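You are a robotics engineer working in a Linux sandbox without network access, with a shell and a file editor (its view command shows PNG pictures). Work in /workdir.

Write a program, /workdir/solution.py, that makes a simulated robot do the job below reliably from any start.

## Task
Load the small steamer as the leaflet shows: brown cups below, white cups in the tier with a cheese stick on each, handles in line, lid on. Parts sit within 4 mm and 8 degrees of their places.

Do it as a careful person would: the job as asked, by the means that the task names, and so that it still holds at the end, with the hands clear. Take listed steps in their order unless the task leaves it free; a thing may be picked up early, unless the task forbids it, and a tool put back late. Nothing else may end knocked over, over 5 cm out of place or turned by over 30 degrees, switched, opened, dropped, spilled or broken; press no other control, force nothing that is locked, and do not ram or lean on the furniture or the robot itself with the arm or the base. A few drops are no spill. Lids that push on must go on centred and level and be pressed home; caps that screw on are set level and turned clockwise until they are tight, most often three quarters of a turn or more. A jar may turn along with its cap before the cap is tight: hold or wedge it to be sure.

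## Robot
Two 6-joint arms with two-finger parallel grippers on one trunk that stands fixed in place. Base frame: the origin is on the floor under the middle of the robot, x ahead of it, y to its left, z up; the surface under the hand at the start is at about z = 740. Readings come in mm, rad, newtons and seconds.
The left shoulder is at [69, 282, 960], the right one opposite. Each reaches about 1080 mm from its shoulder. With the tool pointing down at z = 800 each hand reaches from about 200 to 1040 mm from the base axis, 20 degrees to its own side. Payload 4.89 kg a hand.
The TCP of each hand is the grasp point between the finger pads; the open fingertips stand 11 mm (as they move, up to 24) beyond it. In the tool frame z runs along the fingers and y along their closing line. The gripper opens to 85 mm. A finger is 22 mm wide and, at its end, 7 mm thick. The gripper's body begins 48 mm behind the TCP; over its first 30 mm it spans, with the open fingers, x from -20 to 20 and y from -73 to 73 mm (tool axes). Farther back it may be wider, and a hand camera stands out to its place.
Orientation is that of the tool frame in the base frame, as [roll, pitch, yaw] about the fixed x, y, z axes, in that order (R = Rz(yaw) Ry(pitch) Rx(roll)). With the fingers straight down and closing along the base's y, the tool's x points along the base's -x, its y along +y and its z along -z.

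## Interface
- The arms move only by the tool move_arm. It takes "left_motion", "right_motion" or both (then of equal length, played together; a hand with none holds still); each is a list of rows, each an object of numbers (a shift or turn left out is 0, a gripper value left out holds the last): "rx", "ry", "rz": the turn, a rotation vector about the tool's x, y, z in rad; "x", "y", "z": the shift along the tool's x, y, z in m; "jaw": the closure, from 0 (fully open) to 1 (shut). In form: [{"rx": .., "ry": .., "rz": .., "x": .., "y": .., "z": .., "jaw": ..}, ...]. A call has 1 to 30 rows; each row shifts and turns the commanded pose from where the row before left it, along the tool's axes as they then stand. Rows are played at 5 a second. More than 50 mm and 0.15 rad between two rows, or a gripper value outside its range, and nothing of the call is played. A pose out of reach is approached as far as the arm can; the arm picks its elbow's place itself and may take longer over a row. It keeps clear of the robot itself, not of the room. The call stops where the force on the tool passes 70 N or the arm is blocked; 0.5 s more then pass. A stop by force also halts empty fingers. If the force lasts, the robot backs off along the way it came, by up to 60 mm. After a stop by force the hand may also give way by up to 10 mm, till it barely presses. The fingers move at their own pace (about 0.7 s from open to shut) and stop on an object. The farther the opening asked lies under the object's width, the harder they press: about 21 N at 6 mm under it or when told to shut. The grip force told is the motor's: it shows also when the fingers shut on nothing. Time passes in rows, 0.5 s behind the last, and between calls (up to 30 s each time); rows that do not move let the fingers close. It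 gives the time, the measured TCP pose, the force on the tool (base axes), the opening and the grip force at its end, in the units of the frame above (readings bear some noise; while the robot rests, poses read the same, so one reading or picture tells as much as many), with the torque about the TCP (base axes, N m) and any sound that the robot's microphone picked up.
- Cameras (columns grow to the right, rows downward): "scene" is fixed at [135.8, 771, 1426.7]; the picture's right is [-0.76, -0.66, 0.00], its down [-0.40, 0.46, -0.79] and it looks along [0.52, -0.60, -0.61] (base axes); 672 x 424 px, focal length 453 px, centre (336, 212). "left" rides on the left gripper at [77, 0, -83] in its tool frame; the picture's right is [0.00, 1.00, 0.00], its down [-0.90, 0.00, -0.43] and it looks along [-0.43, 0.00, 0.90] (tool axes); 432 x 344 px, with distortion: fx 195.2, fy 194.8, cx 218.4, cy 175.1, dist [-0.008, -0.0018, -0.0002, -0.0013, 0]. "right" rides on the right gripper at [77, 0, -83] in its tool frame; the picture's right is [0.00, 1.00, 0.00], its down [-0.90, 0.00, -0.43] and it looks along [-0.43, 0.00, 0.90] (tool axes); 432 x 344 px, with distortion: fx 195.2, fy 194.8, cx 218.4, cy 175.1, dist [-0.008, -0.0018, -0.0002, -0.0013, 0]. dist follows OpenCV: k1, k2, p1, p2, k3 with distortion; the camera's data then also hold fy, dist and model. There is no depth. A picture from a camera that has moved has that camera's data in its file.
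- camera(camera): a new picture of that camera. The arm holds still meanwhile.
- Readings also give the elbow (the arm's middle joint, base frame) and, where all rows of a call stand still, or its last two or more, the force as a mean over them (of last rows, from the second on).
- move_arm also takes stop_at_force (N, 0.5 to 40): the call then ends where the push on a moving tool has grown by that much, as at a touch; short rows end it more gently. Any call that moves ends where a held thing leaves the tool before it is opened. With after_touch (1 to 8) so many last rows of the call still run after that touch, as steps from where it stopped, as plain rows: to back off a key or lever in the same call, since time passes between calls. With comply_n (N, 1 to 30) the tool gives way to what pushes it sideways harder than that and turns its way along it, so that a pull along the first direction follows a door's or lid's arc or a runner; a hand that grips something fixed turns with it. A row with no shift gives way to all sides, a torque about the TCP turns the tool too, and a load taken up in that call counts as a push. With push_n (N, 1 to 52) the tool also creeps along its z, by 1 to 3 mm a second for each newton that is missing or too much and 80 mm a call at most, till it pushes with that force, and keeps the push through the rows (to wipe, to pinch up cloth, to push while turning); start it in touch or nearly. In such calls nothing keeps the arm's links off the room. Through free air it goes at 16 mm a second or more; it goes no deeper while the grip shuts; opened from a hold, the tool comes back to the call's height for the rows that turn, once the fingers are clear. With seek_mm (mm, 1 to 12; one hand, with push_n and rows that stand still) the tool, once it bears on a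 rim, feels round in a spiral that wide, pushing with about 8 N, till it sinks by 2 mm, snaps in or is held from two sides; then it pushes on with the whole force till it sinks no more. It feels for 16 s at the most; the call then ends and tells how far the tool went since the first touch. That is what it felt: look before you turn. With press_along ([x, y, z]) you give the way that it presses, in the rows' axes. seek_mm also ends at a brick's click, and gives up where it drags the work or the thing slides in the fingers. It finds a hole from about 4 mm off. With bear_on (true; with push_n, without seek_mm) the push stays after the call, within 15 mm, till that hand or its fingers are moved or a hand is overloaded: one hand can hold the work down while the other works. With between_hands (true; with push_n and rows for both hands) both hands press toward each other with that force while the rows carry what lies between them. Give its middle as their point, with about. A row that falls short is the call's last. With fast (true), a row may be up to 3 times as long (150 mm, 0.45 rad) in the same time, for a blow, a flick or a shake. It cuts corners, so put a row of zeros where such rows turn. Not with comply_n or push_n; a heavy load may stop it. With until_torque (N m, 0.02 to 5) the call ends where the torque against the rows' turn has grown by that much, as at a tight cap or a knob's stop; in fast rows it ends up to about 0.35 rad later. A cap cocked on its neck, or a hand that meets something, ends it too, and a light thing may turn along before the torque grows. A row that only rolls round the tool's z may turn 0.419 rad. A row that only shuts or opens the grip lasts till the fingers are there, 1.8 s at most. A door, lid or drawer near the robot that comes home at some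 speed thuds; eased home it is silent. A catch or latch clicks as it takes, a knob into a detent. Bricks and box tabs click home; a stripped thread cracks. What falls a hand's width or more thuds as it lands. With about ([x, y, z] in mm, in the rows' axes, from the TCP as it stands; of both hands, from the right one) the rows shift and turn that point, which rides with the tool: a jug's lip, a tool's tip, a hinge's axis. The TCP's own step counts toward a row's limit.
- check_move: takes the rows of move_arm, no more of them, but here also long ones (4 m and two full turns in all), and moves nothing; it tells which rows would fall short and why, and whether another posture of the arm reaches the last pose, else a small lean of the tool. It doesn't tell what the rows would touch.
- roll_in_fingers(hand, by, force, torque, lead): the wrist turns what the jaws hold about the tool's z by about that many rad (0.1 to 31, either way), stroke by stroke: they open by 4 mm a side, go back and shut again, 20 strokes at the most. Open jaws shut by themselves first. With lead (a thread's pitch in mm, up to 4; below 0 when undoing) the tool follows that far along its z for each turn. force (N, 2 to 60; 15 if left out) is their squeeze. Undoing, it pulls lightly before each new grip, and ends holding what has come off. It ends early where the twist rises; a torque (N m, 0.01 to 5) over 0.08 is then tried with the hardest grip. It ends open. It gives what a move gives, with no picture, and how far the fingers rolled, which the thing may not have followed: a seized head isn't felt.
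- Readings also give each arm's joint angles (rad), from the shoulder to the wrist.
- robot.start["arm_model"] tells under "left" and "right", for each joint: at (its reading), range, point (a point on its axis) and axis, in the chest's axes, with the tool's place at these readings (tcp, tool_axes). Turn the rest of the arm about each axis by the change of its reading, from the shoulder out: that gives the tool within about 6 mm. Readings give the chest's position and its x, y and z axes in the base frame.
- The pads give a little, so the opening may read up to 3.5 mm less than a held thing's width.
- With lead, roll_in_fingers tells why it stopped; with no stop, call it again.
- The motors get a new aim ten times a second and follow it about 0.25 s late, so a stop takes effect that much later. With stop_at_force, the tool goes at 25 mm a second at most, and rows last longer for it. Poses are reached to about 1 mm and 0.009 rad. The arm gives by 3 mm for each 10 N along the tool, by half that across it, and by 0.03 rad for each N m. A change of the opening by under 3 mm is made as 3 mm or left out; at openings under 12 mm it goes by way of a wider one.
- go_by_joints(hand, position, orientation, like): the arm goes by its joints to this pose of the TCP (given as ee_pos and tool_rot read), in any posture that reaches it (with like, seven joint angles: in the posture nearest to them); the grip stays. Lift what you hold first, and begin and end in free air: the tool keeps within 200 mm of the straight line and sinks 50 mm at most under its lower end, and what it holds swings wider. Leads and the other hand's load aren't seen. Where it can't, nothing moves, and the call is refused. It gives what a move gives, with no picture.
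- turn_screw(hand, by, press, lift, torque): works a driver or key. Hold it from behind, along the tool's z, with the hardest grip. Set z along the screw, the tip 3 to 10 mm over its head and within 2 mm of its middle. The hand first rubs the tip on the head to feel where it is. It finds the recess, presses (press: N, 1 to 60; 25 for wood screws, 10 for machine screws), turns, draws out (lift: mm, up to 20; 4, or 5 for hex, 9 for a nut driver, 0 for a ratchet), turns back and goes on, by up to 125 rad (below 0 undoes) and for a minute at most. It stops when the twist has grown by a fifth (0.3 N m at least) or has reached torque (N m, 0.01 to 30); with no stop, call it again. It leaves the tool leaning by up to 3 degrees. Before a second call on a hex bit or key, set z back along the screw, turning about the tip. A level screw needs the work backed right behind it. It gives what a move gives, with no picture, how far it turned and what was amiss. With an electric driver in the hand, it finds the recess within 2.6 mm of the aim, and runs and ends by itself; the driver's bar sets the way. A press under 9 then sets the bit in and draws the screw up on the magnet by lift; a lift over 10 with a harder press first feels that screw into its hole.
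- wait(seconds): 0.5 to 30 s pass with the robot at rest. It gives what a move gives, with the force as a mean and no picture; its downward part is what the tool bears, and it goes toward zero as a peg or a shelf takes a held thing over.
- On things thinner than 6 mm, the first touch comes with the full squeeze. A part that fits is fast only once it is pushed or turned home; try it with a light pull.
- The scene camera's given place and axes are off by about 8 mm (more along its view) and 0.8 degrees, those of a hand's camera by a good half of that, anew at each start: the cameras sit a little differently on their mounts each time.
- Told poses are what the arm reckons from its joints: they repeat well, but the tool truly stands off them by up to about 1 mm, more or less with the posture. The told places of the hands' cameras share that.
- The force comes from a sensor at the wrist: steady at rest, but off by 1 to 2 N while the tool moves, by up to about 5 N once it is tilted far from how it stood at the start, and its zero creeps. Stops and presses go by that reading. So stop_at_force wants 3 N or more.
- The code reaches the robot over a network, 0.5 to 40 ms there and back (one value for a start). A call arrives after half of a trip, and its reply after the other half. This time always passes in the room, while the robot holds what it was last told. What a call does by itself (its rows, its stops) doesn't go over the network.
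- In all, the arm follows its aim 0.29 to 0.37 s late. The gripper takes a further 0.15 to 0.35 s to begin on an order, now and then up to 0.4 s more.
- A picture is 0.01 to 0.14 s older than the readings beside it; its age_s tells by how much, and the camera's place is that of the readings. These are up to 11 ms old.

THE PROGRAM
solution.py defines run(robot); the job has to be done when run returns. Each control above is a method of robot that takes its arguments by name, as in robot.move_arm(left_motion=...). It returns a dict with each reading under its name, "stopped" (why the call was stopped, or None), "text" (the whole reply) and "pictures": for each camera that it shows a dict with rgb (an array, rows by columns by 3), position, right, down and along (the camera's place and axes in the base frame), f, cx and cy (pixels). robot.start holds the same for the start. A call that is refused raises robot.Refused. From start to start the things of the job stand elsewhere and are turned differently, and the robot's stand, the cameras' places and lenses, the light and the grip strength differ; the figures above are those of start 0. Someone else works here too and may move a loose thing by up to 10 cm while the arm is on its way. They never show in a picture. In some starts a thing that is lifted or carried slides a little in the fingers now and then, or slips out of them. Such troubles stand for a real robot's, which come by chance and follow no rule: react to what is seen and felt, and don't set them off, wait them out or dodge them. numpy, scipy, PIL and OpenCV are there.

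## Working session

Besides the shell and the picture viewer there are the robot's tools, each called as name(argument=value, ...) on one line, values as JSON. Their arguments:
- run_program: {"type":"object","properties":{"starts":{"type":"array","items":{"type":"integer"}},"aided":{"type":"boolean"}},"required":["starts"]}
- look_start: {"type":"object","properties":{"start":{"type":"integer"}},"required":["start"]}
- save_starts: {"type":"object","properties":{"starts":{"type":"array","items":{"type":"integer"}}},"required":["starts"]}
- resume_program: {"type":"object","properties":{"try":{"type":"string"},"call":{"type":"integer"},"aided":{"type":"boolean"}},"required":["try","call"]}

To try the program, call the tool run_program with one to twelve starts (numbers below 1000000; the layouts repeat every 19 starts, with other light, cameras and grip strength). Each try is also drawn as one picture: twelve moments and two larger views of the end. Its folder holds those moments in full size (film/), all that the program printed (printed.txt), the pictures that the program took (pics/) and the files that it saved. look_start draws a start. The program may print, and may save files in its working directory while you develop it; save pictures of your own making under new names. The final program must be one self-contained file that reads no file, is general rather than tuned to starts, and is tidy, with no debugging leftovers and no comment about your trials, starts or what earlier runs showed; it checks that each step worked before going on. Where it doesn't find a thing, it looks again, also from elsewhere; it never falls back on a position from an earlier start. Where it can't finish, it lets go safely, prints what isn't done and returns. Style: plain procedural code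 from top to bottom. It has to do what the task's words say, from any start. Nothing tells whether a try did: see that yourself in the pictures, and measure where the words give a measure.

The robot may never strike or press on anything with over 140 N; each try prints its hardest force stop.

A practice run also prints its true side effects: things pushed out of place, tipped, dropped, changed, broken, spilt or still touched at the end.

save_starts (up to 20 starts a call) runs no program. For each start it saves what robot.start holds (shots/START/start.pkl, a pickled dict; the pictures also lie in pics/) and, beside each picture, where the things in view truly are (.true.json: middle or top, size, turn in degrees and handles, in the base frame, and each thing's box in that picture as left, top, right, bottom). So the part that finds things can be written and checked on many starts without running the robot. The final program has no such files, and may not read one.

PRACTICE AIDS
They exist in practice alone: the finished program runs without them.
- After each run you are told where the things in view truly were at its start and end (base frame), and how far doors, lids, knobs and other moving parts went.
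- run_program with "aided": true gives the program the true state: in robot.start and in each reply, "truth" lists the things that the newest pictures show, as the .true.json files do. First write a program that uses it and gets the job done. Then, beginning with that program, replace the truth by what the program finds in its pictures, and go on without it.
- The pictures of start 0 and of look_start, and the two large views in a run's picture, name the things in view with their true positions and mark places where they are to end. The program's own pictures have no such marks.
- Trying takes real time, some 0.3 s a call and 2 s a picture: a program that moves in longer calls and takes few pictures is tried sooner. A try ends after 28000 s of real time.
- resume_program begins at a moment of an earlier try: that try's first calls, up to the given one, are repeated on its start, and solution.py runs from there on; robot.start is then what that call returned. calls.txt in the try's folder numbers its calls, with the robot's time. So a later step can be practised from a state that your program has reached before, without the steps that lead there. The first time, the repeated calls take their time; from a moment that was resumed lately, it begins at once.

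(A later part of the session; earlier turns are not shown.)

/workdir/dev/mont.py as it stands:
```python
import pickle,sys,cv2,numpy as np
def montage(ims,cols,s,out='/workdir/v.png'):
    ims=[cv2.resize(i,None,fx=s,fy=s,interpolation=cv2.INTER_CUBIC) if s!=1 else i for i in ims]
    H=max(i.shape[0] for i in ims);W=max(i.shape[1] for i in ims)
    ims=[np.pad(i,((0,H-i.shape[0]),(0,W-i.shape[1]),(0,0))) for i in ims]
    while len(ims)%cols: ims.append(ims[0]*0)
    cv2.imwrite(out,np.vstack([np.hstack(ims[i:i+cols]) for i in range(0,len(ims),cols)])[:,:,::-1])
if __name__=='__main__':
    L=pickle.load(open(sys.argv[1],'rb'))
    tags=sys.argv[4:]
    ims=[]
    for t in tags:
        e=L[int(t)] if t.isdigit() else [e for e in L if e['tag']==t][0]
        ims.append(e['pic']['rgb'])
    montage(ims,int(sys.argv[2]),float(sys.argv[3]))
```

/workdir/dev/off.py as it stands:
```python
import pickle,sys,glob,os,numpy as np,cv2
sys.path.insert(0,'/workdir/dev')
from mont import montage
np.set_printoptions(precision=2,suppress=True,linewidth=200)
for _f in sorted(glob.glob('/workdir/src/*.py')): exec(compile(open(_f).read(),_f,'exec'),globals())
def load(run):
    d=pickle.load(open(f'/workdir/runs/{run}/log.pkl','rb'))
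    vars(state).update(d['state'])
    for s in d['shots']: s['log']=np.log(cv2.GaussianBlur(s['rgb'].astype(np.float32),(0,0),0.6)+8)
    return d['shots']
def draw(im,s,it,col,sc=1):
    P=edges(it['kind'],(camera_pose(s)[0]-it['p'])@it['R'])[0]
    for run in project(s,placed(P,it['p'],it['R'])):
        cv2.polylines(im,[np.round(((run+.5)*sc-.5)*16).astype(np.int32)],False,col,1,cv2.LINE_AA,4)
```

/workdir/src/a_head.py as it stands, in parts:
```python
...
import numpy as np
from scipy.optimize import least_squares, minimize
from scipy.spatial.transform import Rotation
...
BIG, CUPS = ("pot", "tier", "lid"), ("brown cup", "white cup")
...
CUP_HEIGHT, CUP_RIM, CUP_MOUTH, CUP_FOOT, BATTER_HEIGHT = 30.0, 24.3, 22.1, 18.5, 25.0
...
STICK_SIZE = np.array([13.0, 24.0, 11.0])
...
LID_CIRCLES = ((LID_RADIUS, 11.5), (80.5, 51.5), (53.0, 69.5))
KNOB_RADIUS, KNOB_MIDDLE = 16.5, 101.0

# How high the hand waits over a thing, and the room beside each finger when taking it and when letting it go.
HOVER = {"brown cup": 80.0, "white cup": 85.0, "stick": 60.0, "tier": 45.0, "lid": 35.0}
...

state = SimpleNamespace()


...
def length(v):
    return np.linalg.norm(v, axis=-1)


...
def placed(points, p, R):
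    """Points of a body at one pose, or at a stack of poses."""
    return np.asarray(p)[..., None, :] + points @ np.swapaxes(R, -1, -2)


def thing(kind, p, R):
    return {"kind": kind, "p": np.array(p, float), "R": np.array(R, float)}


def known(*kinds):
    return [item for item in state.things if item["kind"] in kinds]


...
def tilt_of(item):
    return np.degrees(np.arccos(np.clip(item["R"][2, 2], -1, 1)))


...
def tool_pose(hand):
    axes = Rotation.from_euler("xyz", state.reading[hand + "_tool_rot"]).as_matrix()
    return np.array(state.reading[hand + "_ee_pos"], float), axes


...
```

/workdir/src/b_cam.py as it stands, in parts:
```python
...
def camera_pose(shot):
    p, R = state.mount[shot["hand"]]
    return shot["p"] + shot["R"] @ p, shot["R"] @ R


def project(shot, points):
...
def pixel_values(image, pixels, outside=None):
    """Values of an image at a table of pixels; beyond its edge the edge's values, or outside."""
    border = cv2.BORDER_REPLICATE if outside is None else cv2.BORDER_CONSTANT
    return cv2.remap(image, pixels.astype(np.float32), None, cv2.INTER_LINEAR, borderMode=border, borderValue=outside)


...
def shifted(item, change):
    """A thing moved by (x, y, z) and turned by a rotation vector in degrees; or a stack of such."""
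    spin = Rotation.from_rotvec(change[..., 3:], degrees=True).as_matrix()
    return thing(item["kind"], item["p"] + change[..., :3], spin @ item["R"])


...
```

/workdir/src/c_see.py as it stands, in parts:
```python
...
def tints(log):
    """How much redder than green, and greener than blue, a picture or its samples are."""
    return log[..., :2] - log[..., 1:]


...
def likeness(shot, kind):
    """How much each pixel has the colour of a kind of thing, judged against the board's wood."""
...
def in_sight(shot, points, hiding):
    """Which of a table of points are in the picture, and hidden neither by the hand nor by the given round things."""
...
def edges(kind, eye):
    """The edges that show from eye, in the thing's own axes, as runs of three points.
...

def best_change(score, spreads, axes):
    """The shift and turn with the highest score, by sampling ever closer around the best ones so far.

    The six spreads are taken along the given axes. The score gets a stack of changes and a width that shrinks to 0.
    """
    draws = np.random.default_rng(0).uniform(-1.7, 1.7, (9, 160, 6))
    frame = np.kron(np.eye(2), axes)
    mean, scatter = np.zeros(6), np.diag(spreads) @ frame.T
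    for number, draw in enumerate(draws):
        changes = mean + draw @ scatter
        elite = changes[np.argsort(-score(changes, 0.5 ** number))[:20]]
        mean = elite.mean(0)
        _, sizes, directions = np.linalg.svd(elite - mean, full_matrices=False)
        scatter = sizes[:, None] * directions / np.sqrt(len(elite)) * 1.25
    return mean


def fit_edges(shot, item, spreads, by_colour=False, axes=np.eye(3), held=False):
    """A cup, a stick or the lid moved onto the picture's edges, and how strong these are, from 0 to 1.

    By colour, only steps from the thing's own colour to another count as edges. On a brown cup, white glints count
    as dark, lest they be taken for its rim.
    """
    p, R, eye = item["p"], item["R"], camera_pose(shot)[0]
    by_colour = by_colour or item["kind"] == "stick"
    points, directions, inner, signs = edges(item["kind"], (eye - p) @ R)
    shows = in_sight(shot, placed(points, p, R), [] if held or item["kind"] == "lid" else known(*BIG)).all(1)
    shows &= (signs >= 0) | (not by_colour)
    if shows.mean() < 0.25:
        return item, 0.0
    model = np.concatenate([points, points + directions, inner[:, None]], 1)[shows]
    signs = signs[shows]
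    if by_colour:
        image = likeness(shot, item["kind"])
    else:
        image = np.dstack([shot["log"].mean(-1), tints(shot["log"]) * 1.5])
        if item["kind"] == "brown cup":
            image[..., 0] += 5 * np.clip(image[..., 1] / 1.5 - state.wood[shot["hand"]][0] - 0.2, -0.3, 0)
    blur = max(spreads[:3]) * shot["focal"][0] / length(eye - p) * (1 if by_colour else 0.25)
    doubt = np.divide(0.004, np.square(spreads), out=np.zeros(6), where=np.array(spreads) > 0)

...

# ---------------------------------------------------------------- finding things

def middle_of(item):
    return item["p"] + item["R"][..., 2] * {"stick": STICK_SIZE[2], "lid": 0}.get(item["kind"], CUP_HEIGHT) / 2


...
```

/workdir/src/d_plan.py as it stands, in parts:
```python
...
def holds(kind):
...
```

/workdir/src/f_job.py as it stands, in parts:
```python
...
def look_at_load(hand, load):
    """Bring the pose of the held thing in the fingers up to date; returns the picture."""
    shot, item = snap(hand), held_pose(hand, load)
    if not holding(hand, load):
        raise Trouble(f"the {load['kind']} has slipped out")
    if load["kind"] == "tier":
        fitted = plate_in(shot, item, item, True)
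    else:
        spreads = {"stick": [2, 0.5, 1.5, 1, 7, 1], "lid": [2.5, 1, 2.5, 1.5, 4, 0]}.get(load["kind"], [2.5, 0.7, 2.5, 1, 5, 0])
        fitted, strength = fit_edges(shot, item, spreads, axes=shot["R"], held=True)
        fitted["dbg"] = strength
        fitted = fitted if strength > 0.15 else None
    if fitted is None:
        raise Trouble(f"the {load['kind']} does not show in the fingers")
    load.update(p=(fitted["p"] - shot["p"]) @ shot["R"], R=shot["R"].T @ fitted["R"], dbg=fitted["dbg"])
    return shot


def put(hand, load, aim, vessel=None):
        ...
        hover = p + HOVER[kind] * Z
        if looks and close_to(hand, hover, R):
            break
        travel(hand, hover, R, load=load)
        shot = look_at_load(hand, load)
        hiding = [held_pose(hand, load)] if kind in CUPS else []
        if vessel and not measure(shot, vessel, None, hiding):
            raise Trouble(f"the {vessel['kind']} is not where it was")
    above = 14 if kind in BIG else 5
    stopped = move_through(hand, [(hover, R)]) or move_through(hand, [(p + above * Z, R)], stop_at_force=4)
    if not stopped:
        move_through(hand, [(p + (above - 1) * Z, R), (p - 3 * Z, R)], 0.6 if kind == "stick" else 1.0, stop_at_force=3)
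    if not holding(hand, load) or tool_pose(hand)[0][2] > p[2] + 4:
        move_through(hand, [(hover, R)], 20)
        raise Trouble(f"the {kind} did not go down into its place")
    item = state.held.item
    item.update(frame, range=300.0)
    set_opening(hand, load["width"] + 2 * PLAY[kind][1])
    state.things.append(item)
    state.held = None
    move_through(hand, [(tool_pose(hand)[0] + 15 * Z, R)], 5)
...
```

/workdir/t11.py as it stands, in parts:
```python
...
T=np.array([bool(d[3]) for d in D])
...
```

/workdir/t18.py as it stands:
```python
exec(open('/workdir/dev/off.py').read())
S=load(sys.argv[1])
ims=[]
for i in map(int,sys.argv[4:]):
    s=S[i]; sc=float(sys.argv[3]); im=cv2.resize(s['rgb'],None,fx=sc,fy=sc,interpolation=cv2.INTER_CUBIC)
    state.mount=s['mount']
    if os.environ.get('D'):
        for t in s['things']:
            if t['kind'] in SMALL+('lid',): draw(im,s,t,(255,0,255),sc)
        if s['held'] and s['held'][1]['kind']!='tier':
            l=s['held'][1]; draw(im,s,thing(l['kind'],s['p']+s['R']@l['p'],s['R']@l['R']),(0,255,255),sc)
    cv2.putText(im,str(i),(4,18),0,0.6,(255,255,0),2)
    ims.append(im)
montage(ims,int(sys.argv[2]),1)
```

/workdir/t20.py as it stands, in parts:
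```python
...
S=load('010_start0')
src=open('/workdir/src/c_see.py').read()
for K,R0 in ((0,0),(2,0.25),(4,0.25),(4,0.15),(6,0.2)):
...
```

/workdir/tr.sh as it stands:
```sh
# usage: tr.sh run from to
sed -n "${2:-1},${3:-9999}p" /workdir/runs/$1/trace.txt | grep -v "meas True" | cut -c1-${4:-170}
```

View /workdir/v.png

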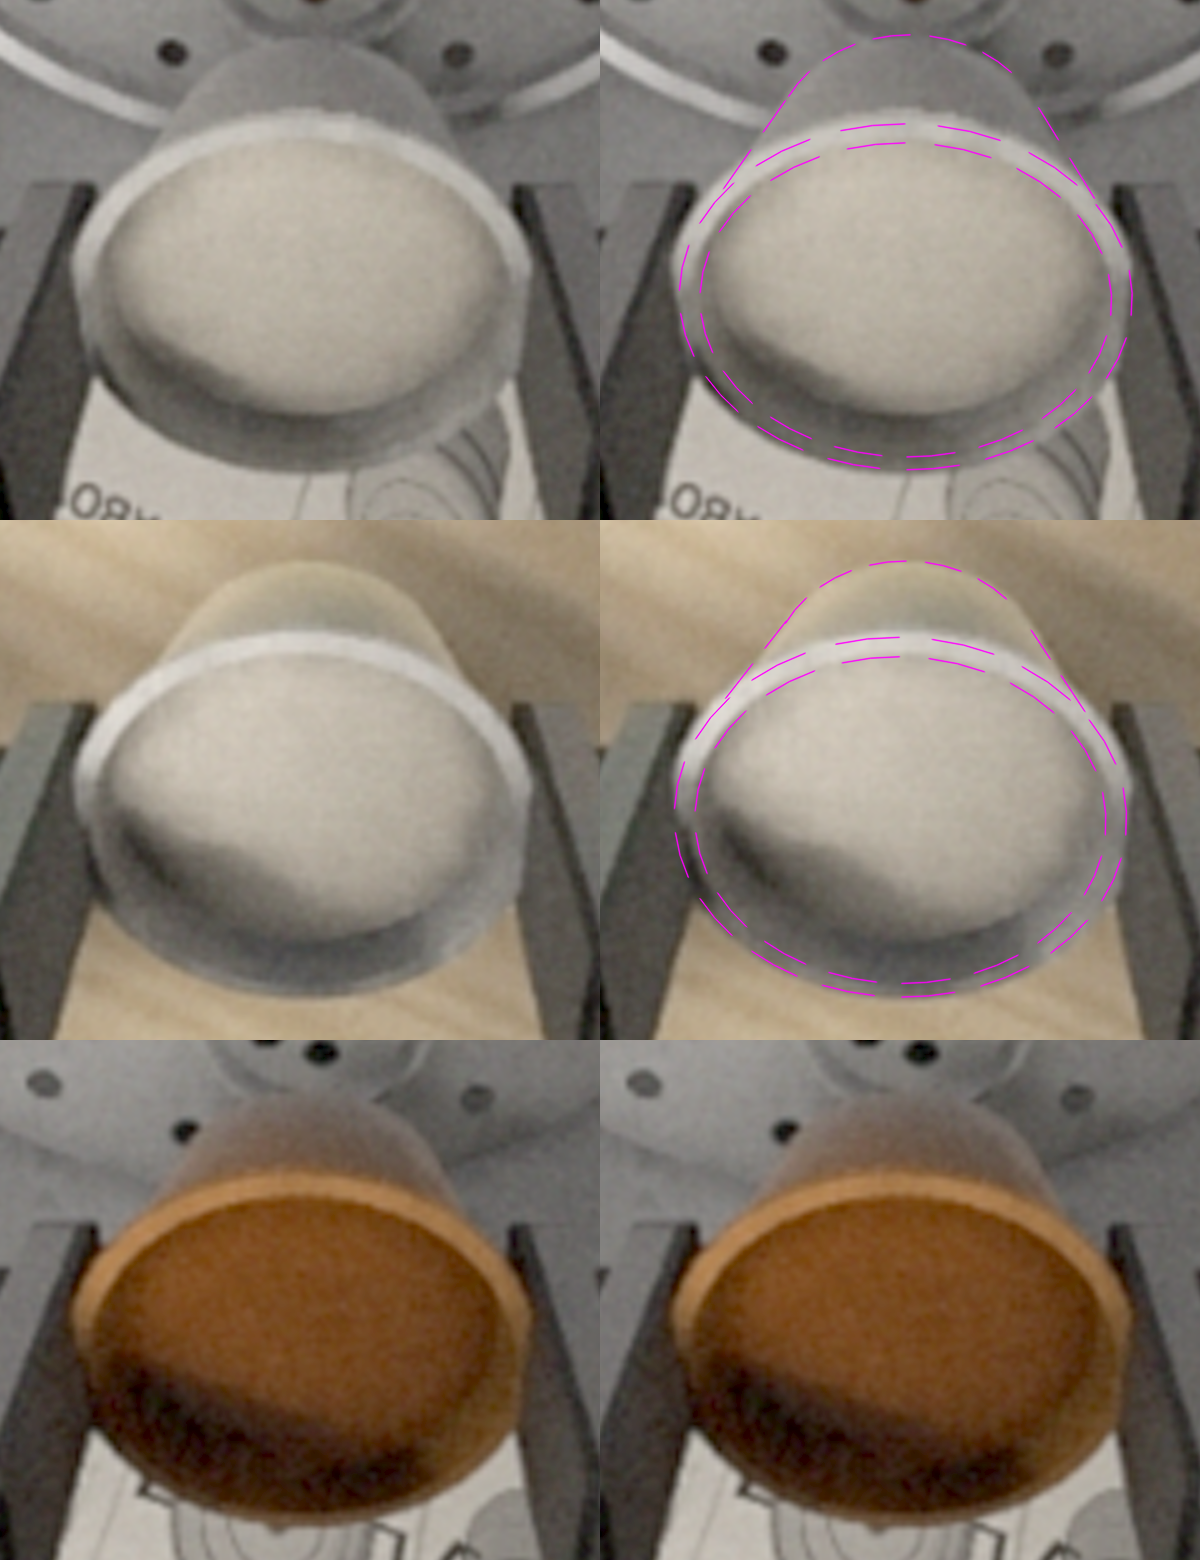

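```bash
cd /workdir && python - <<'EOF'
import re
s=open('src/c_see.py').read()
s=s.replace("""    signs = signs[shows]
    if by_colour:""","""    signs = np.minimum(signs[shows], 0 if held else 1)
    if by_colour:""")
s=s.replace("""    By colour, only steps from the thing's own colour to another count as edges. On a brown cup, white glints count
    as dark, lest they be taken for its rim.""","""    By colour, only steps from the thing's own colour to another count as edges. On a brown cup, white glints count
    as dark, lest they be taken for its rim. A held cup's rim is partly in the hand's shade, so it need not be bright.""")
open('src/c_see.py','w').write(s)
EOF
cat > t22.py <<'EOF'
exec(open('/workdir/dev/off.py').read())
S=load(sys.argv[1])
nominal={}
for i,s in enumerate(S):
    if not s['tag'].startswith('look_at_load') or s['held'][1]['kind'] not in CUPS: continue
    state.mount=s['mount']; l=s['held'][1]
    if l['kind']=='white cup': l=holds('white cup')[0]
    it=thing(l['kind'],s['p']+s['R']@l['p'],s['R']@l['R'])
    key=l['kind'].split()[0]
    t=min([t for t in s['truth'] if key in t['name']],key=lambda t:length(np.array(t['centre'])-middle_of(it)))
    f,st=fit_edges(s,it,[2.5, 0.7, 2.5, 1, 5, 0],axes=s['R'],held=True)
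    print(i,key,'nom err',(middle_of(it)-t['centre'])@s['R'],'fit err',(middle_of(f)-t['centre'])@s['R'],round(tilt_of(it)),round(tilt_of(f)),t['tilt'],round(st,2))
EOF
python t22.py 011_start0
```

```text
27 brown nom err [ -65.18 -284.64 -150.01] fit err [ -58.13 -284.37 -145.67] 0 3 0 0.11
39 brown nom err [-100.13 -273.9  -148.61] fit err [-100.36 -273.52 -149.41] 0 1 0 0.83
42 brown nom err [ 0.1  -0.51  0.2 ] fit err [-0.42 -0.32  0.  ] 0 2 0 0.89
45 brown nom err [0.29 0.33 0.4 ] fit err [-0.08  0.61 -0.25] 0 2 0 0.87
48 brown nom err [ 1.09 -0.18  0.09] fit err [ 0.71  0.1  -0.91] 0 2 0 0.89
51 brown nom err [-0.92 -0.77  0.78] fit err [-0.18 -0.19 -0.66] 0 2 7 0.95
54 brown nom err [0.54 0.37 0.73] fit err [-0.78  1.22  0.91] 0 5 4 0.78
55 brown nom err [-0.97  1.3   0.96] fit err [-0.64  0.24  1.56] 0 1 1 0.88
63 white nom err [-0.43 -0.69 -0.81] fit err [ 0.12 -0.25 -0.4 ] 0 2 0 0.54
66 white nom err [ 0.34 -0.13 -0.81] fit err [ 0.78  0.3  -0.89] 2 1 1 0.62
69 white nom err [ 0.57 -0.84 -0.13] fit err [ 0.69 -0.26 -0.27] 4 1 1 0.59
72 white nom err [ 0.79 -0.09 -0.85] fit err [ 0.75  0.57 -1.17] 6 1 1 0.56
75 white nom err [ 2.36 -1.81 -1.19] fit err [ 4.36 -1.24 -4.53] 7 2 6 0.45
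78 white nom err [ 1.58 -2.06 -1.43] fit err [ 3.67 -1.38 -4.73] 7 2 4 0.48
81 white nom err [ 1.94 -1.64 -1.12] fit err [ 4.15 -1.   -4.61] 9 4 3 0.46
84 white nom err [ 1.7  -1.37 -1.28] fit err [ 4.01 -0.78 -4.76] 9 4 3 0.47
87 white nom err [ 1.99 -1.89 -0.69] fit err [ 4.34 -1.21 -4.2 ] 10 5 3 0.47
90 white nom err [ 1.7  -2.59 -0.56] fit err [ 2.07 -2.75 -1.18] 10 5 4 0.43
93 white nom err [ 2.18 -2.61 -0.79] fit err [-0.13 -3.22  0.49] 11 6 3 0.43
96 white nom err [ 1.55 -2.57 -0.48] fit err [ 0.35 -2.97  0.03] 11 7 2 0.44
99 white nom err [ 2.05 -2.56 -0.54] fit err [ 0.23 -3.21  0.79] 12 8 2 0.44
102 white nom err [ 1.44 -3.04 -0.36] fit err [-0.98 -3.96  1.4 ] 12 8 2 0.44
105 white nom err [ 5.69 -3.92 -2.85] fit err [ 2.09 -3.42 -1.53] 12 10 6 0.28
108 white nom err [ 8.95 -3.75 -2.92] fit err [ 4.37 -4.52 -4.62] 14 12 8 0.3
111 white nom err [ 9.76 -3.64 -2.45] fit err [ 5.27 -3.92 -3.26] 13 12 3 0.27
114 white nom err [ 9.68 -3.43 -2.76] fit err [ 5.41 -3.   -6.12] 14 15 3 0.24
117 white nom err [ 0.12 -0.43 -0.91] fit err [ 0.3   0.1  -0.49] 1 2 1 0.57
120 white nom err [-0.46 -0.3  -0.75] fit err [-0.35  0.15 -0.32] 3 1 2 0.62
123 white nom err [ 0.35 -0.8   0.09] fit err [ 0.62 -0.42 -1.07] 0 2 0 0.55
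126 white nom err [ 0.54 -0.12 -0.21] fit err [-0.01  0.24 -0.59] 3 1 1 0.64
129 white nom err [0.69 0.18 0.49] fit err [-0.14  0.49 -0.1 ] 4 1 0 0.63
132 white nom err [ 1.58 -0.03  0.14] fit err [ 0.53  0.26 -0.75] 6 1 1 0.6
```

```bash
cd /workdir && cat > t23.py <<'EOF'
exec(open('/workdir/dev/off.py').read())
S=load(sys.argv[1])
ims=[]
for i in map(int,sys.argv[2:]):
    s=S[i]; state.mount=s['mount']; l=s['held'][1]
    if os.environ.get('N'): l=holds(l['kind'])[0]
    it=thing(l['kind'],s['p']+s['R']@l['p'],s['R']@l['R'])
    spreads = {"stick": [2, 0.5, 1.5, 1, 7, 1], "lid": [2.5, 1, 2.5, 1.5, 4, 0]}.get(l["kind"], [2.5, 0.7, 2.5, 1, 5, 0])
    f,st=fit_edges(s,it,spreads,axes=s['R'],held=True)
    sc=4
    im=cv2.resize(s['rgb'],None,fx=sc,fy=sc,interpolation=cv2.INTER_CUBIC)
    im=(255*(im/255.)**0.6).astype(np.uint8)
    c=project(s,middle_of(it)[None])[0]*sc
    x,y=int(c[0]),int(c[1])
    ims.append(im[max(y-180,0):y+240,x-240:x+240].copy())
    draw(im,s,f,(255,0,255),sc)
    ims.append(im[max(y-180,0):y+240,x-240:x+240].copy())
montage(ims,4,1)
EOF
N=1 python t23.py 011_start0 75 81 93 108; sh tr.sh 011_start0 128 140
```

```text
[285 s72 620]   load [-0.6  0.  -0.2] [ 0.  -1.4  0. ] white cup [654.6 238.5 837.5] 0.51 err[-1.7 -0.7  4.5] tilt 1/1
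[289 s72 628] TROUBLE the white cup did not go down into its place
[289 s72 628] RECOVER
[293 s73 638]   insp lid [ 779.2 -225.3  752. ] 0 err[0.2 1.7 0.5] tilt 0/0 
[295 s74 643]   insp tier [773.9  77.5 870.1] 0 err[-1.1 -0.5 -0.5] yaw-0 tilt 0/0 GOAL d[-0.4 -1.2 -0.1] yaw+0.0
[299 s75 654]   load [ 0.   0.8 -0. ] [-1.6  0.2  0. ] white cup [653.6 238.7 837.1] 0.41 err[-2.2 -2.6  5.1] tilt 1/6
[301 s75 655]   STOP stopped in row 2 (left hand): the force on the tool changed by as much as was asked; the commanded pose now lies on the row's line, as far along as t
[302 s75 661] TROUBLE the white cup did not go down into its place
[302 s75 661] RECOVER
[306 s76 670]   insp lid [ 779.1 -225.9  752. ] 0 err[0.1 1.1 0.5] tilt 0/0 
```

View /workdir/v.png

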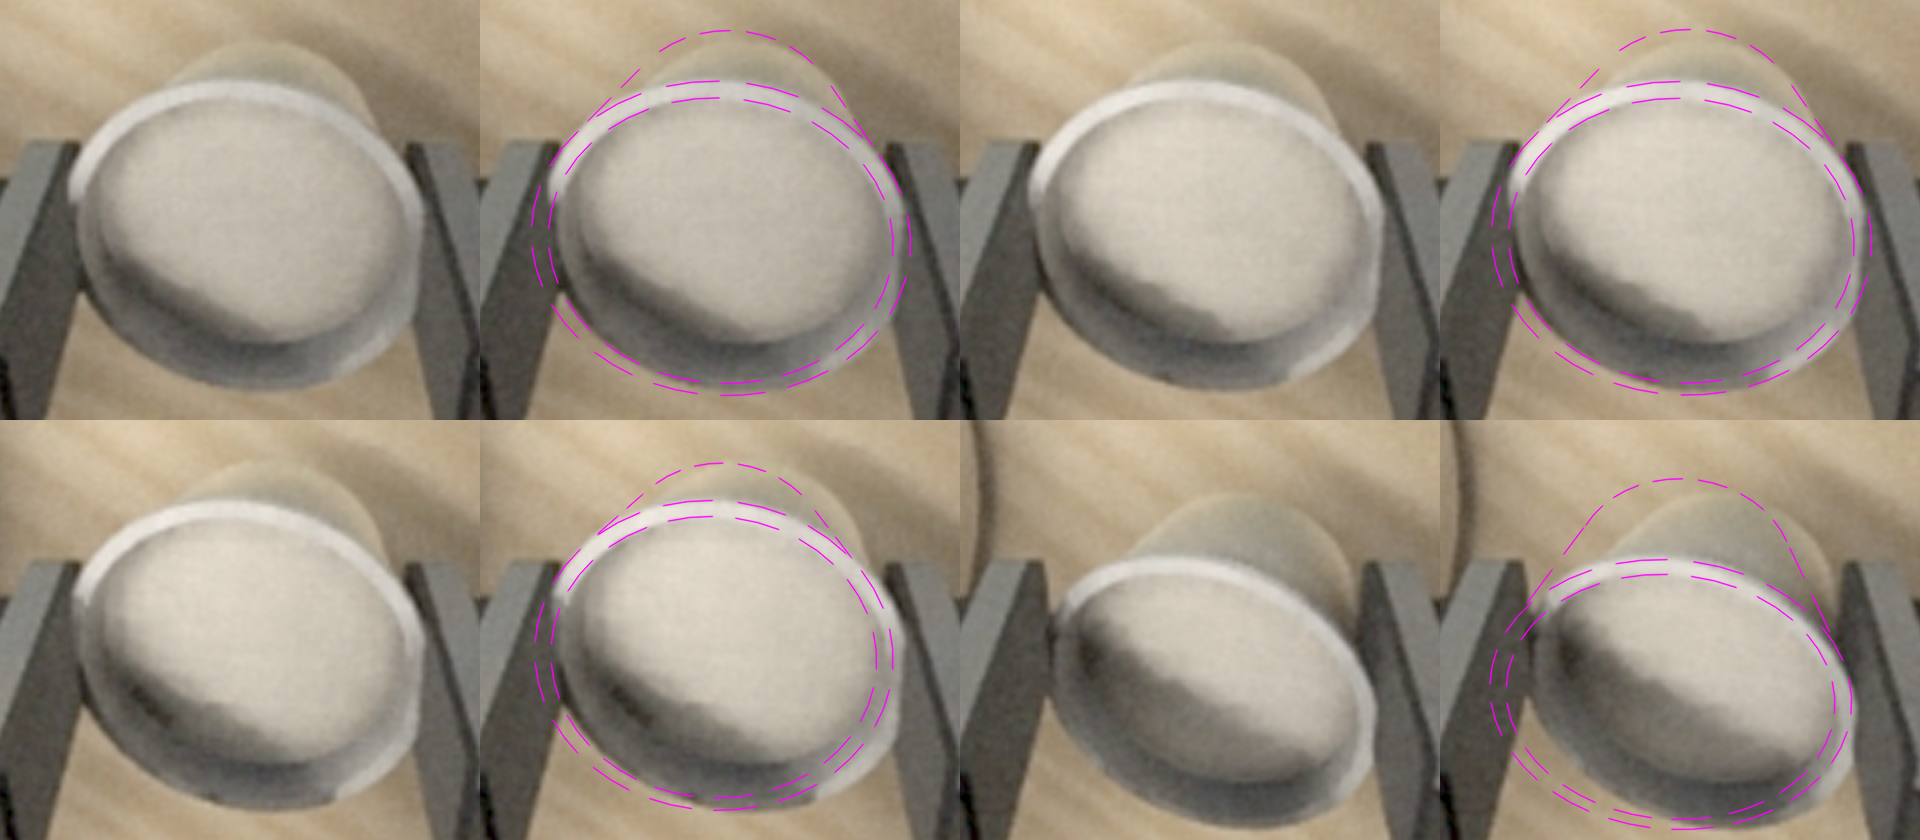

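```bash
cd /workdir && python - <<'EOF'
s=open('src/c_see.py').read()
a=s.index('def best_change'); b=s.index('# ---------------------------------------------------------------- finding things')
new='''def best_change(score, spreads):
    """The shift and turn with the highest score, by sampling ever closer around the best ones so far.

    The score gets a stack of changes and a width that shrinks to 0.
    """
    draws = np.random.default_rng(0).uniform(-1.7, 1.7, (10, 160, 6))
    mean, scatter = np.zeros(6), np.diag(spreads)
    for number, draw in enumerate(draws):
        changes = mean + draw @ scatter
        elite = changes[np.argsort(-score(changes, 0.5 ** number))[:20]]
        mean = elite.mean(0)
        _, sizes, directions = np.linalg.svd(elite - mean, full_matrices=False)
        scatter = sizes[:, None] * directions / np.sqrt(len(elite)) * 1.25
    return mean


def edge_image(shot, kind):
    """Brightness and tints; on a brown cup, white glints count as dark, lest they be taken for its rim."""
    image = np.dstack([shot["log"].mean(-1), tints(shot["log"]) * 1.5])
    if kind == "brown cup":
        image[..., 0] += 5 * np.clip(image[..., 1] / 1.5 - state.wood[shot["hand"]][0] - 0.2, -0.3, 0)
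    return image


def fit_edges(shot, item, spreads, held=False):
    """A cup, a stick or the lid moved onto the picture's edges, and how strong these are, from 0 to 1.

    The six spreads tell how far it may shift and turn: in the base's axes or, if it is held, in the tool's axes and
    about the point that is gripped. Of a stick, only steps from its own colour to another count as edges.
    """
    kind, p, R, eye = item["kind"], item["p"], item["R"], camera_pose(shot)[0]
    points, directions, inner, signs = edges(kind, (eye - p) @ R)
    shows = in_sight(shot, placed(points, p, R), [] if held or kind == "lid" else known(*BIG)).all(1)
    if shows.mean() < 0.25:
        return item, 0.0
    model = np.concatenate([points, points + directions, inner[:, None]], 1)[shows].reshape(-1, 3)
    signs = np.minimum(signs[shows], 0 if held else 1)
    by_colour = kind == "stick"
    image = likeness(shot, kind) if by_colour else edge_image(shot, kind)
    blur = max(spreads[:3]) * shot["focal"][0] / length(eye - p) * (1 if by_colour else 0.25)
    doubt = np.divide(0.004, np.square(spreads), out=np.zeros(6), where=np.array(spreads) > 0)
    frame = np.kron(np.eye(2), shot["R"].T if held else np.eye(3))
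    frame[3:, :3] = np.cross(np.radians(frame[3:, 3:]), -GRIP_HEIGHT.get(kind, CUP_HEIGHT) * R[:, 2]) * held

    def score(changes, width):
        poses = shifted(item, changes @ frame)
        pixels = project(shot, placed(model, poses["p"], poses["R"])).reshape(len(changes), -1, 7, 2)
        on, along, within = pixels[:, :, :3], pixels[:, :, 3:6] - pixels[:, :, :3], pixels[:, :, 6:] - pixels[:, :, :3]
        inward = along[..., ::-1] * [1, -1] / length(along)[..., None] * (0.7 + 0.6 * by_colour + blur * width)
        inward *= np.sign((inward * within).sum(-1, keepdims=True))
        step = np.subtract(*(pixel_values(image, (on + side * inward).reshape(len(changes), -1, 2)) for side in (1, -1)))
        if not by_colour:
            step = step.reshape(len(changes), -1, 3, 3).mean(2)
            step = np.tanh(np.where(signs, signs * step[..., 0], length(step)) / 0.25)
        return step.mean(1) - np.square(changes) @ doubt

    change = best_change(score, spreads)
    return shifted(item, change @ frame), score(change[None], 0)[0]


'''
s=s[:a]+new+s[b:]
open('src/c_see.py','w').write(s)
s=open('src/a_head.py').read()
s=s.replace("KNOB_RADIUS, KNOB_MIDDLE = 16.5, 101.0\n","KNOB_RADIUS, KNOB_MIDDLE = 16.5, 101.0\nGRIP_HEIGHT = {\"stick\": STICK_SIZE[2] / 2, \"lid\": KNOB_MIDDLE}\n")
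s=s.replace("least_squares, minimize","least_squares")
open('src/a_head.py','w').write(s)
EOF
grep -n "fit_edges(" src/*.py
cat > t22.py <<'EOF'
exec(open('/workdir/dev/off.py').read())
S=load(sys.argv[1])
SP=eval(sys.argv[2])
for i,s in enumerate(S):
    if not s['tag'].startswith('look_at_load') or s['held'][1]['kind'] not in CUPS: continue
    state.mount=s['mount']; l=s['held'][1]
    if l['kind']=='white cup': l=holds('white cup')[0]
    it=thing(l['kind'],s['p']+s['R']@l['p'],s['R']@l['R'])
    key=l['kind'].split()[0]
    t=min([t for t in s['truth'] if key in t['name']],key=lambda t:length(np.array(t['centre'])-middle_of(it)))
    f,st=fit_edges(s,it,SP,held=True)
    f2,st2=fit_edges(s,f,np.array(SP)/2,held=True)
    print(i,key,'nom',np.round((middle_of(it)-t['centre'])@s['R'],1),'fit',np.round((middle_of(f)-t['centre'])@s['R'],1),np.round((middle_of(f2)-t['centre'])@s['R'],1),round(tilt_of(it)),round(tilt_of(f)),round(tilt_of(f2)),t['tilt'],round(st,2),round(st2,2),Rotation.from_matrix(s['R'].T@f2['R']@l['R'].T).as_rotvec(degrees=True).round())
EOF
python t22.py 011_start0 "[2.5,0.5,2.5,5,5,0]"
```

```text
src/c_see.py:101:def fit_edges(shot, item, spreads, held=False):
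src/c_see.py:215:            lid, strength = fit_edges(shot, thing("lid", knob - KNOB_MIDDLE * Z, np.eye(3)), [4, 4, 0, 0, 0, 0])
src/c_see.py:325:        item = max((fit_edges(shot, guess, wide) for guess in guesses), key=lambda fit: fit[1])[0]
src/c_see.py:326:        item, strength = fit_edges(shot, item, fine)
src/e_track.py:63:        fitted, strength = fit_edges(shot, guess or item, [2.5, 2.5, 2.5, 2, 2, 0] if free else [3, 3, 0, 0, 0, 0])
src/f_job.py:71:        fitted, strength = fit_edges(shot, item, spreads, axes=shot["R"], held=True)
27 brown nom [ -65.2 -284.6 -150. ] fit [ -58.6 -283.3 -139.2] [ -58.8 -283.8 -139.1] 0 17 21 0 0.19 0.35 [-1. 21.  0.]
39 brown nom [-100.1 -273.9 -148.6] fit [-100.7 -273.4 -149.1] [-100.7 -273.4 -149.1] 0 2 2 0 0.83 0.84 [-1. -1. -0.]
42 brown nom [ 0.1 -0.5  0.2] fit [-0.5 -0.3  0.1] [-0.4 -0.3  0. ] 0 2 2 0 0.89 0.89 [-0. -2.  0.]
45 brown nom [0.3 0.3 0.4] fit [-0.1  0.6 -0.2] [-0.   0.7 -0.4] 0 2 2 0 0.87 0.89 [ 0. -2.  0.]
48 brown nom [ 1.1 -0.2  0.1] fit [ 0.6  0.1 -0.8] [ 0.6  0.1 -0.8] 0 2 2 0 0.89 0.89 [-0. -2.  0.]
51 brown nom [-0.9 -0.8  0.8] fit [-0.2  0.1 -0.7] [ 0.   0.2 -0.8] 0 2 3 7 0.94 0.95 [-2.  2.  0.]
54 brown nom [0.5 0.4 0.7] fit [-1.1  1.1  1.3] [-1.1  1.2  1.3] 0 5 5 4 0.77 0.79 [ 1. -5.  0.]
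55 brown nom [-1.   1.3  1. ] fit [-0.6  0.3  1.5] [-0.6  0.2  1.6] 0 1 1 1 0.87 0.89 [ 0.  1. -0.]
63 white nom [-0.4 -0.7 -0.8] fit [ 0.  -0.2 -0.2] [ 0.1 -0.1 -0.3] 0 2 2 0 0.54 0.52 [-1. -2.  0.]
66 white nom [ 0.3 -0.1 -0.8] fit [ 0.7  0.3 -0.8] [ 0.5  0.4 -0.6] 2 2 2 1 0.62 0.62 [-1. -4. -0.]
69 white nom [ 0.6 -0.8 -0.1] fit [ 0.6 -0.2 -0.2] [ 0.4 -0.1 -0. ] 4 2 2 1 0.6 0.59 [-1. -5.  0.]
72 white nom [ 0.8 -0.1 -0.8] fit [ 0.7  0.6 -1.1] [ 0.4  0.8 -0.8] 6 1 2 1 0.57 0.56 [-2. -7.  0.]
75 white nom [ 2.4 -1.8 -1.2] fit [ 3.3 -0.8 -3.5] [ 2.7 -0.7 -3.2] 7 4 4 6 0.5 0.51 [-4. -7. -0.]
78 white nom [ 1.6 -2.1 -1.4] fit [ 2.3 -1.  -3.7] [ 1.8 -0.7 -3.9] 7 2 4 4 0.52 0.54 [-5. -8.  0.]
81 white nom [ 1.9 -1.6 -1.1] fit [ 2.9 -0.5 -3.6] [ 2.2 -0.3 -3.6] 9 2 2 3 0.5 0.53 [-5. -8. -0.]
84 white nom [ 1.7 -1.4 -1.3] fit [ 2.6 -0.2 -3.7] [ 2.   0.  -3.8] 9 2 1 3 0.51 0.53 [-5. -8. -0.]
87 white nom [ 2.  -1.9 -0.7] fit [ 2.7 -0.6 -3.2] [ 2.2 -0.4 -3.2] 10 1 1 3 0.51 0.54 [-6. -8. -0.]
90 white nom [ 1.7 -2.6 -0.6] fit [ 2.6 -0.7 -3.1] [ 2.  -0.4 -3. ] 10 3 3 4 0.51 0.55 [-8. -8. -0.]
93 white nom [ 2.2 -2.6 -0.8] fit [ 2.7 -0.5 -3.3] [ 2.4 -0.4 -3.2] 11 1 1 3 0.51 0.56 [-8. -8. -0.]
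96 white nom [ 1.5 -2.6 -0.5] fit [ 3.2 -0.8 -3.5] [ 2.9 -0.7 -3.3] 11 2 2 2 0.51 0.53 [-7. -6. -0.]
99 white nom [ 2.1 -2.6 -0.5] fit [ 3.8 -0.8 -3.6] [ 2.6 -0.5 -3.2] 12 3 1 2 0.51 0.53 [-8. -8. -0.]
102 white nom [ 1.4 -3.  -0.4] fit [ 3.  -1.3 -3.3] [ 2.8 -1.2 -3.2] 12 3 3 2 0.51 0.54 [-7. -6. -0.]
105 white nom [ 5.7 -3.9 -2.8] fit [ 3.9 -1.3 -4.4] [ 3.3 -1.2 -3.9] 12 5 4 6 0.51 0.53 [-11.  -5.  -0.]
108 white nom [ 8.9 -3.8 -2.9] fit [ 5.  -0.5 -4.8] [ 0.8  0.1 -1.4] 14 9 7 8 0.45 0.51 [-15.  -2.  -0.]
111 white nom [ 9.8 -3.6 -2.5] fit [ 2.9  0.1 -2.3] [ 1.1  0.3 -0.5] 13 2 1 3 0.48 0.62 [-14.  -2.  -0.]
114 white nom [ 9.7 -3.4 -2.8] fit [ 1.7  0.2 -1.2] [ 0.9  0.5 -0.6] 14 2 1 3 0.5 0.6 [-15.  -2.  -0.]
117 white nom [ 0.1 -0.4 -0.9] fit [ 0.2  0.1 -0.4] [ 0.2  0.1 -0.5] 1 3 2 1 0.58 0.57 [-0. -2. -0.]
120 white nom [-0.5 -0.3 -0.7] fit [-0.4  0.2 -0.3] [-0.4  0.2 -0.2] 3 1 1 2 0.62 0.61 [-1. -2. -0.]
123 white nom [ 0.4 -0.8  0.1] fit [ 0.6 -0.5 -1.1] [ 0.7 -0.5 -1.2] 0 2 2 0 0.55 0.53 [ 0. -2. -0.]
126 white nom [ 0.5 -0.1 -0.2] fit [-0.   0.2 -0.5] [-0.   0.2 -0.6] 3 1 1 1 0.64 0.64 [ 0. -4. -0.]
129 white nom [0.7 0.2 0.5] fit [-0.2  0.5 -0. ] [-0.3  0.5  0. ] 4 1 1 0 0.63 0.65 [ 1. -6.  0.]
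132 white nom [ 1.6 -0.   0.1] fit [ 0.4  0.2 -0.7] [ 0.3  0.2 -0.6] 6 1 2 1 0.61 0.63 [ 1. -7.  0.]
```

```bash
cd /workdir && python - <<'EOF'
s=open('src/f_job.py').read()
old=s[s.index('        spreads = {"stick": [2, 0.5'):s.index('        fitted["dbg"] = strength')]
s=s.replace(old,'''        fitted = item
        for share in (1, 0.5):
            fitted, strength = fit_edges(shot, fitted, share * np.array(SLIDE[load["kind"]]), held=True)
''')
s=s.replace('''    above = 14 if kind in BIG else 5
''','''    above = {"stick": 5, "tier": 14, "lid": 14}.get(kind, 7)
''')
s=s.replace("(p - 3 * Z, R)], 0.6","(p - 4 * Z, R)], 0.6")
s=s.replace("tool_pose(hand)[0][2] > p[2] + 4:","tool_pose(hand)[0][2] > p[2] + 6:")
open('src/f_job.py','w').write(s)
s=open('src/a_head.py').read()
s=s.replace('''
state = SimpleNamespace()''','''
# How far a thing is expected to shift along and turn about the tool's axes when it slides in the fingers.
SLIDE = {"brown cup": (2, 0.5, 2.5, 5, 5, 0), "white cup": (2, 0.5, 2.5, 5, 5, 0),
         "stick": (2, 0.5, 1.5, 1, 7, 1), "lid": (2, 0.5, 2, 3, 4, 0)}

state = SimpleNamespace()''')
open('src/a_head.py','w').write(s)
EOF
sh tr.sh 011_start0 1 34; D=1 python t18.py 011_start0 2 2 18 19 22 27
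```

```text
[ 42 s17 104] STOCK [1, 1, 1, 6, 6, 6] 36.0
[ 43 s17 114] PICK left brown cup [532.1 422.3 752. ] handicap 0.0 tilt 0 w 48.6
[ 46 s18 118]   - GONE brown cup [512.  510.7 740. ] [0.88, 0.82] err[ -3.    3.7 -12. ] tilt 0/0
[ 46 s18 118]   item [-1.7 -0.3  0. ] brown cup [530.4 422.  752. ] [0.84, 0.87] err[-0.6 -0.   0. ] tilt 0/0 
[ 49 s18 126]   jaw 41.1 -> 48.8 20.2 N z 790.1 F [0.7, 0.6, 0.2]
[ 51 s18 127]   STOP stopped in row 1 (left hand): the held thing left the tool; the commanded pose is now the measured one [530.1, 421.6, 882.0] [0.1, 0.8, -0.6] 37.8
[ 51 s18 128] TROUBLE the left hand did not get to [828. 108. 940.]: stopped in row 1 (left hand): the held thing left the tool; the commanded pose is now the measured on
[ 51 s18 128] RECOVER
[ 55 s19 138]   - GONE stick [535.  112.9 752. ] [0.88, 1.0] err[2.  0.9 0.5] yaw+1 tilt 0/0
[ 55 s19 138]   insp pot [775.1  78.3 821.3] 0 err[-0.9  0.3  0.2] yaw-0 tilt 0/0 
[ 58 s20 149]   insp tier [779.  392.5 755.3] 0 err[-0.  -0.5 -0.3] yaw+0 tilt 0/0 
[ 61 s21 157]   insp lid [ 779.4 -225.7  752. ] 0 err[0.4 1.3 0.5] tilt 0/0 
[ 64 s22 164]   + NEW brown cup [515.8 506.6 752. ] [0.92, 0.77] err[ 0.8 -0.4  0. ] tilt 0/0
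[ 64 s22 164]   + NEW brown cup [552.2 398.6 770.3] [0.92, 0.86] err[-0.5 -0.  -0.4] tilt 81/78
[ 71 s25 180]   + NEW stick [534.6 113.4 752. ] [0.88, 1.0] err[1.6 1.4 0.5] yaw-3 tilt 0/0
[ 72 s25 186] PICK left brown cup [515.8 506.6 752. ] handicap 0.0 tilt 0 w 48.6
[ 75 s26 189]   item [-0.7  0.2  0. ] brown cup [515.1 506.8 752. ] [0.9, 0.88] err[ 0.1 -0.2  0. ] tilt 0/0 
[ 78 s26 197]   jaw 41.1 -> 49.5 20.8 N z 790.1 F [0.6, 0.3, -0.5]
[ 79 s26 197]   STOP stopped in row 4 (left hand): the held thing left the tool; the commanded pose is now the measured one [515.3, 506.6, 869.2] [0.5, 0.3, -0.3] 38.6
[ 82 s27 204] TROUBLE the brown cup has slipped out
[ 82 s27 204] RECOVER
[ 84 s28 206]   insp pot [775.5  77.5 821.1] 0 err[-0.5 -0.5  0. ] yaw+0 tilt 0/0 
[ 86 s29 209]   insp tier [778.4 393.1 756.1] 0 err[-0.6  0.1  0.5] yaw+0 tilt 0/0 
[ 89 s30 217]   insp lid [ 779.4 -225.6  752. ] 0 err[0.4 1.4 0.5] tilt 0/0 
[106 s37 265]   + NEW brown cup [530.1 477.8 770.3] [0.77, 0.88] err[-1.2  1.1 -0.4] tilt 81/78
[106 s37 265] PICK left brown cup [628.2 483.  752. ] handicap 0.0 tilt 0 w 48.6
[109 s38 272]   item [0.5 0.1 0. ] brown cup [628.7 483.2 752. ] [0.83, 0.88] err[-0.3 80.2  0. ] tilt 0/0 
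[112 s38 280]   jaw 41.1 -> 48.0 20.6 N z 789.5 F [0.7, 0.8, 0.1]
```

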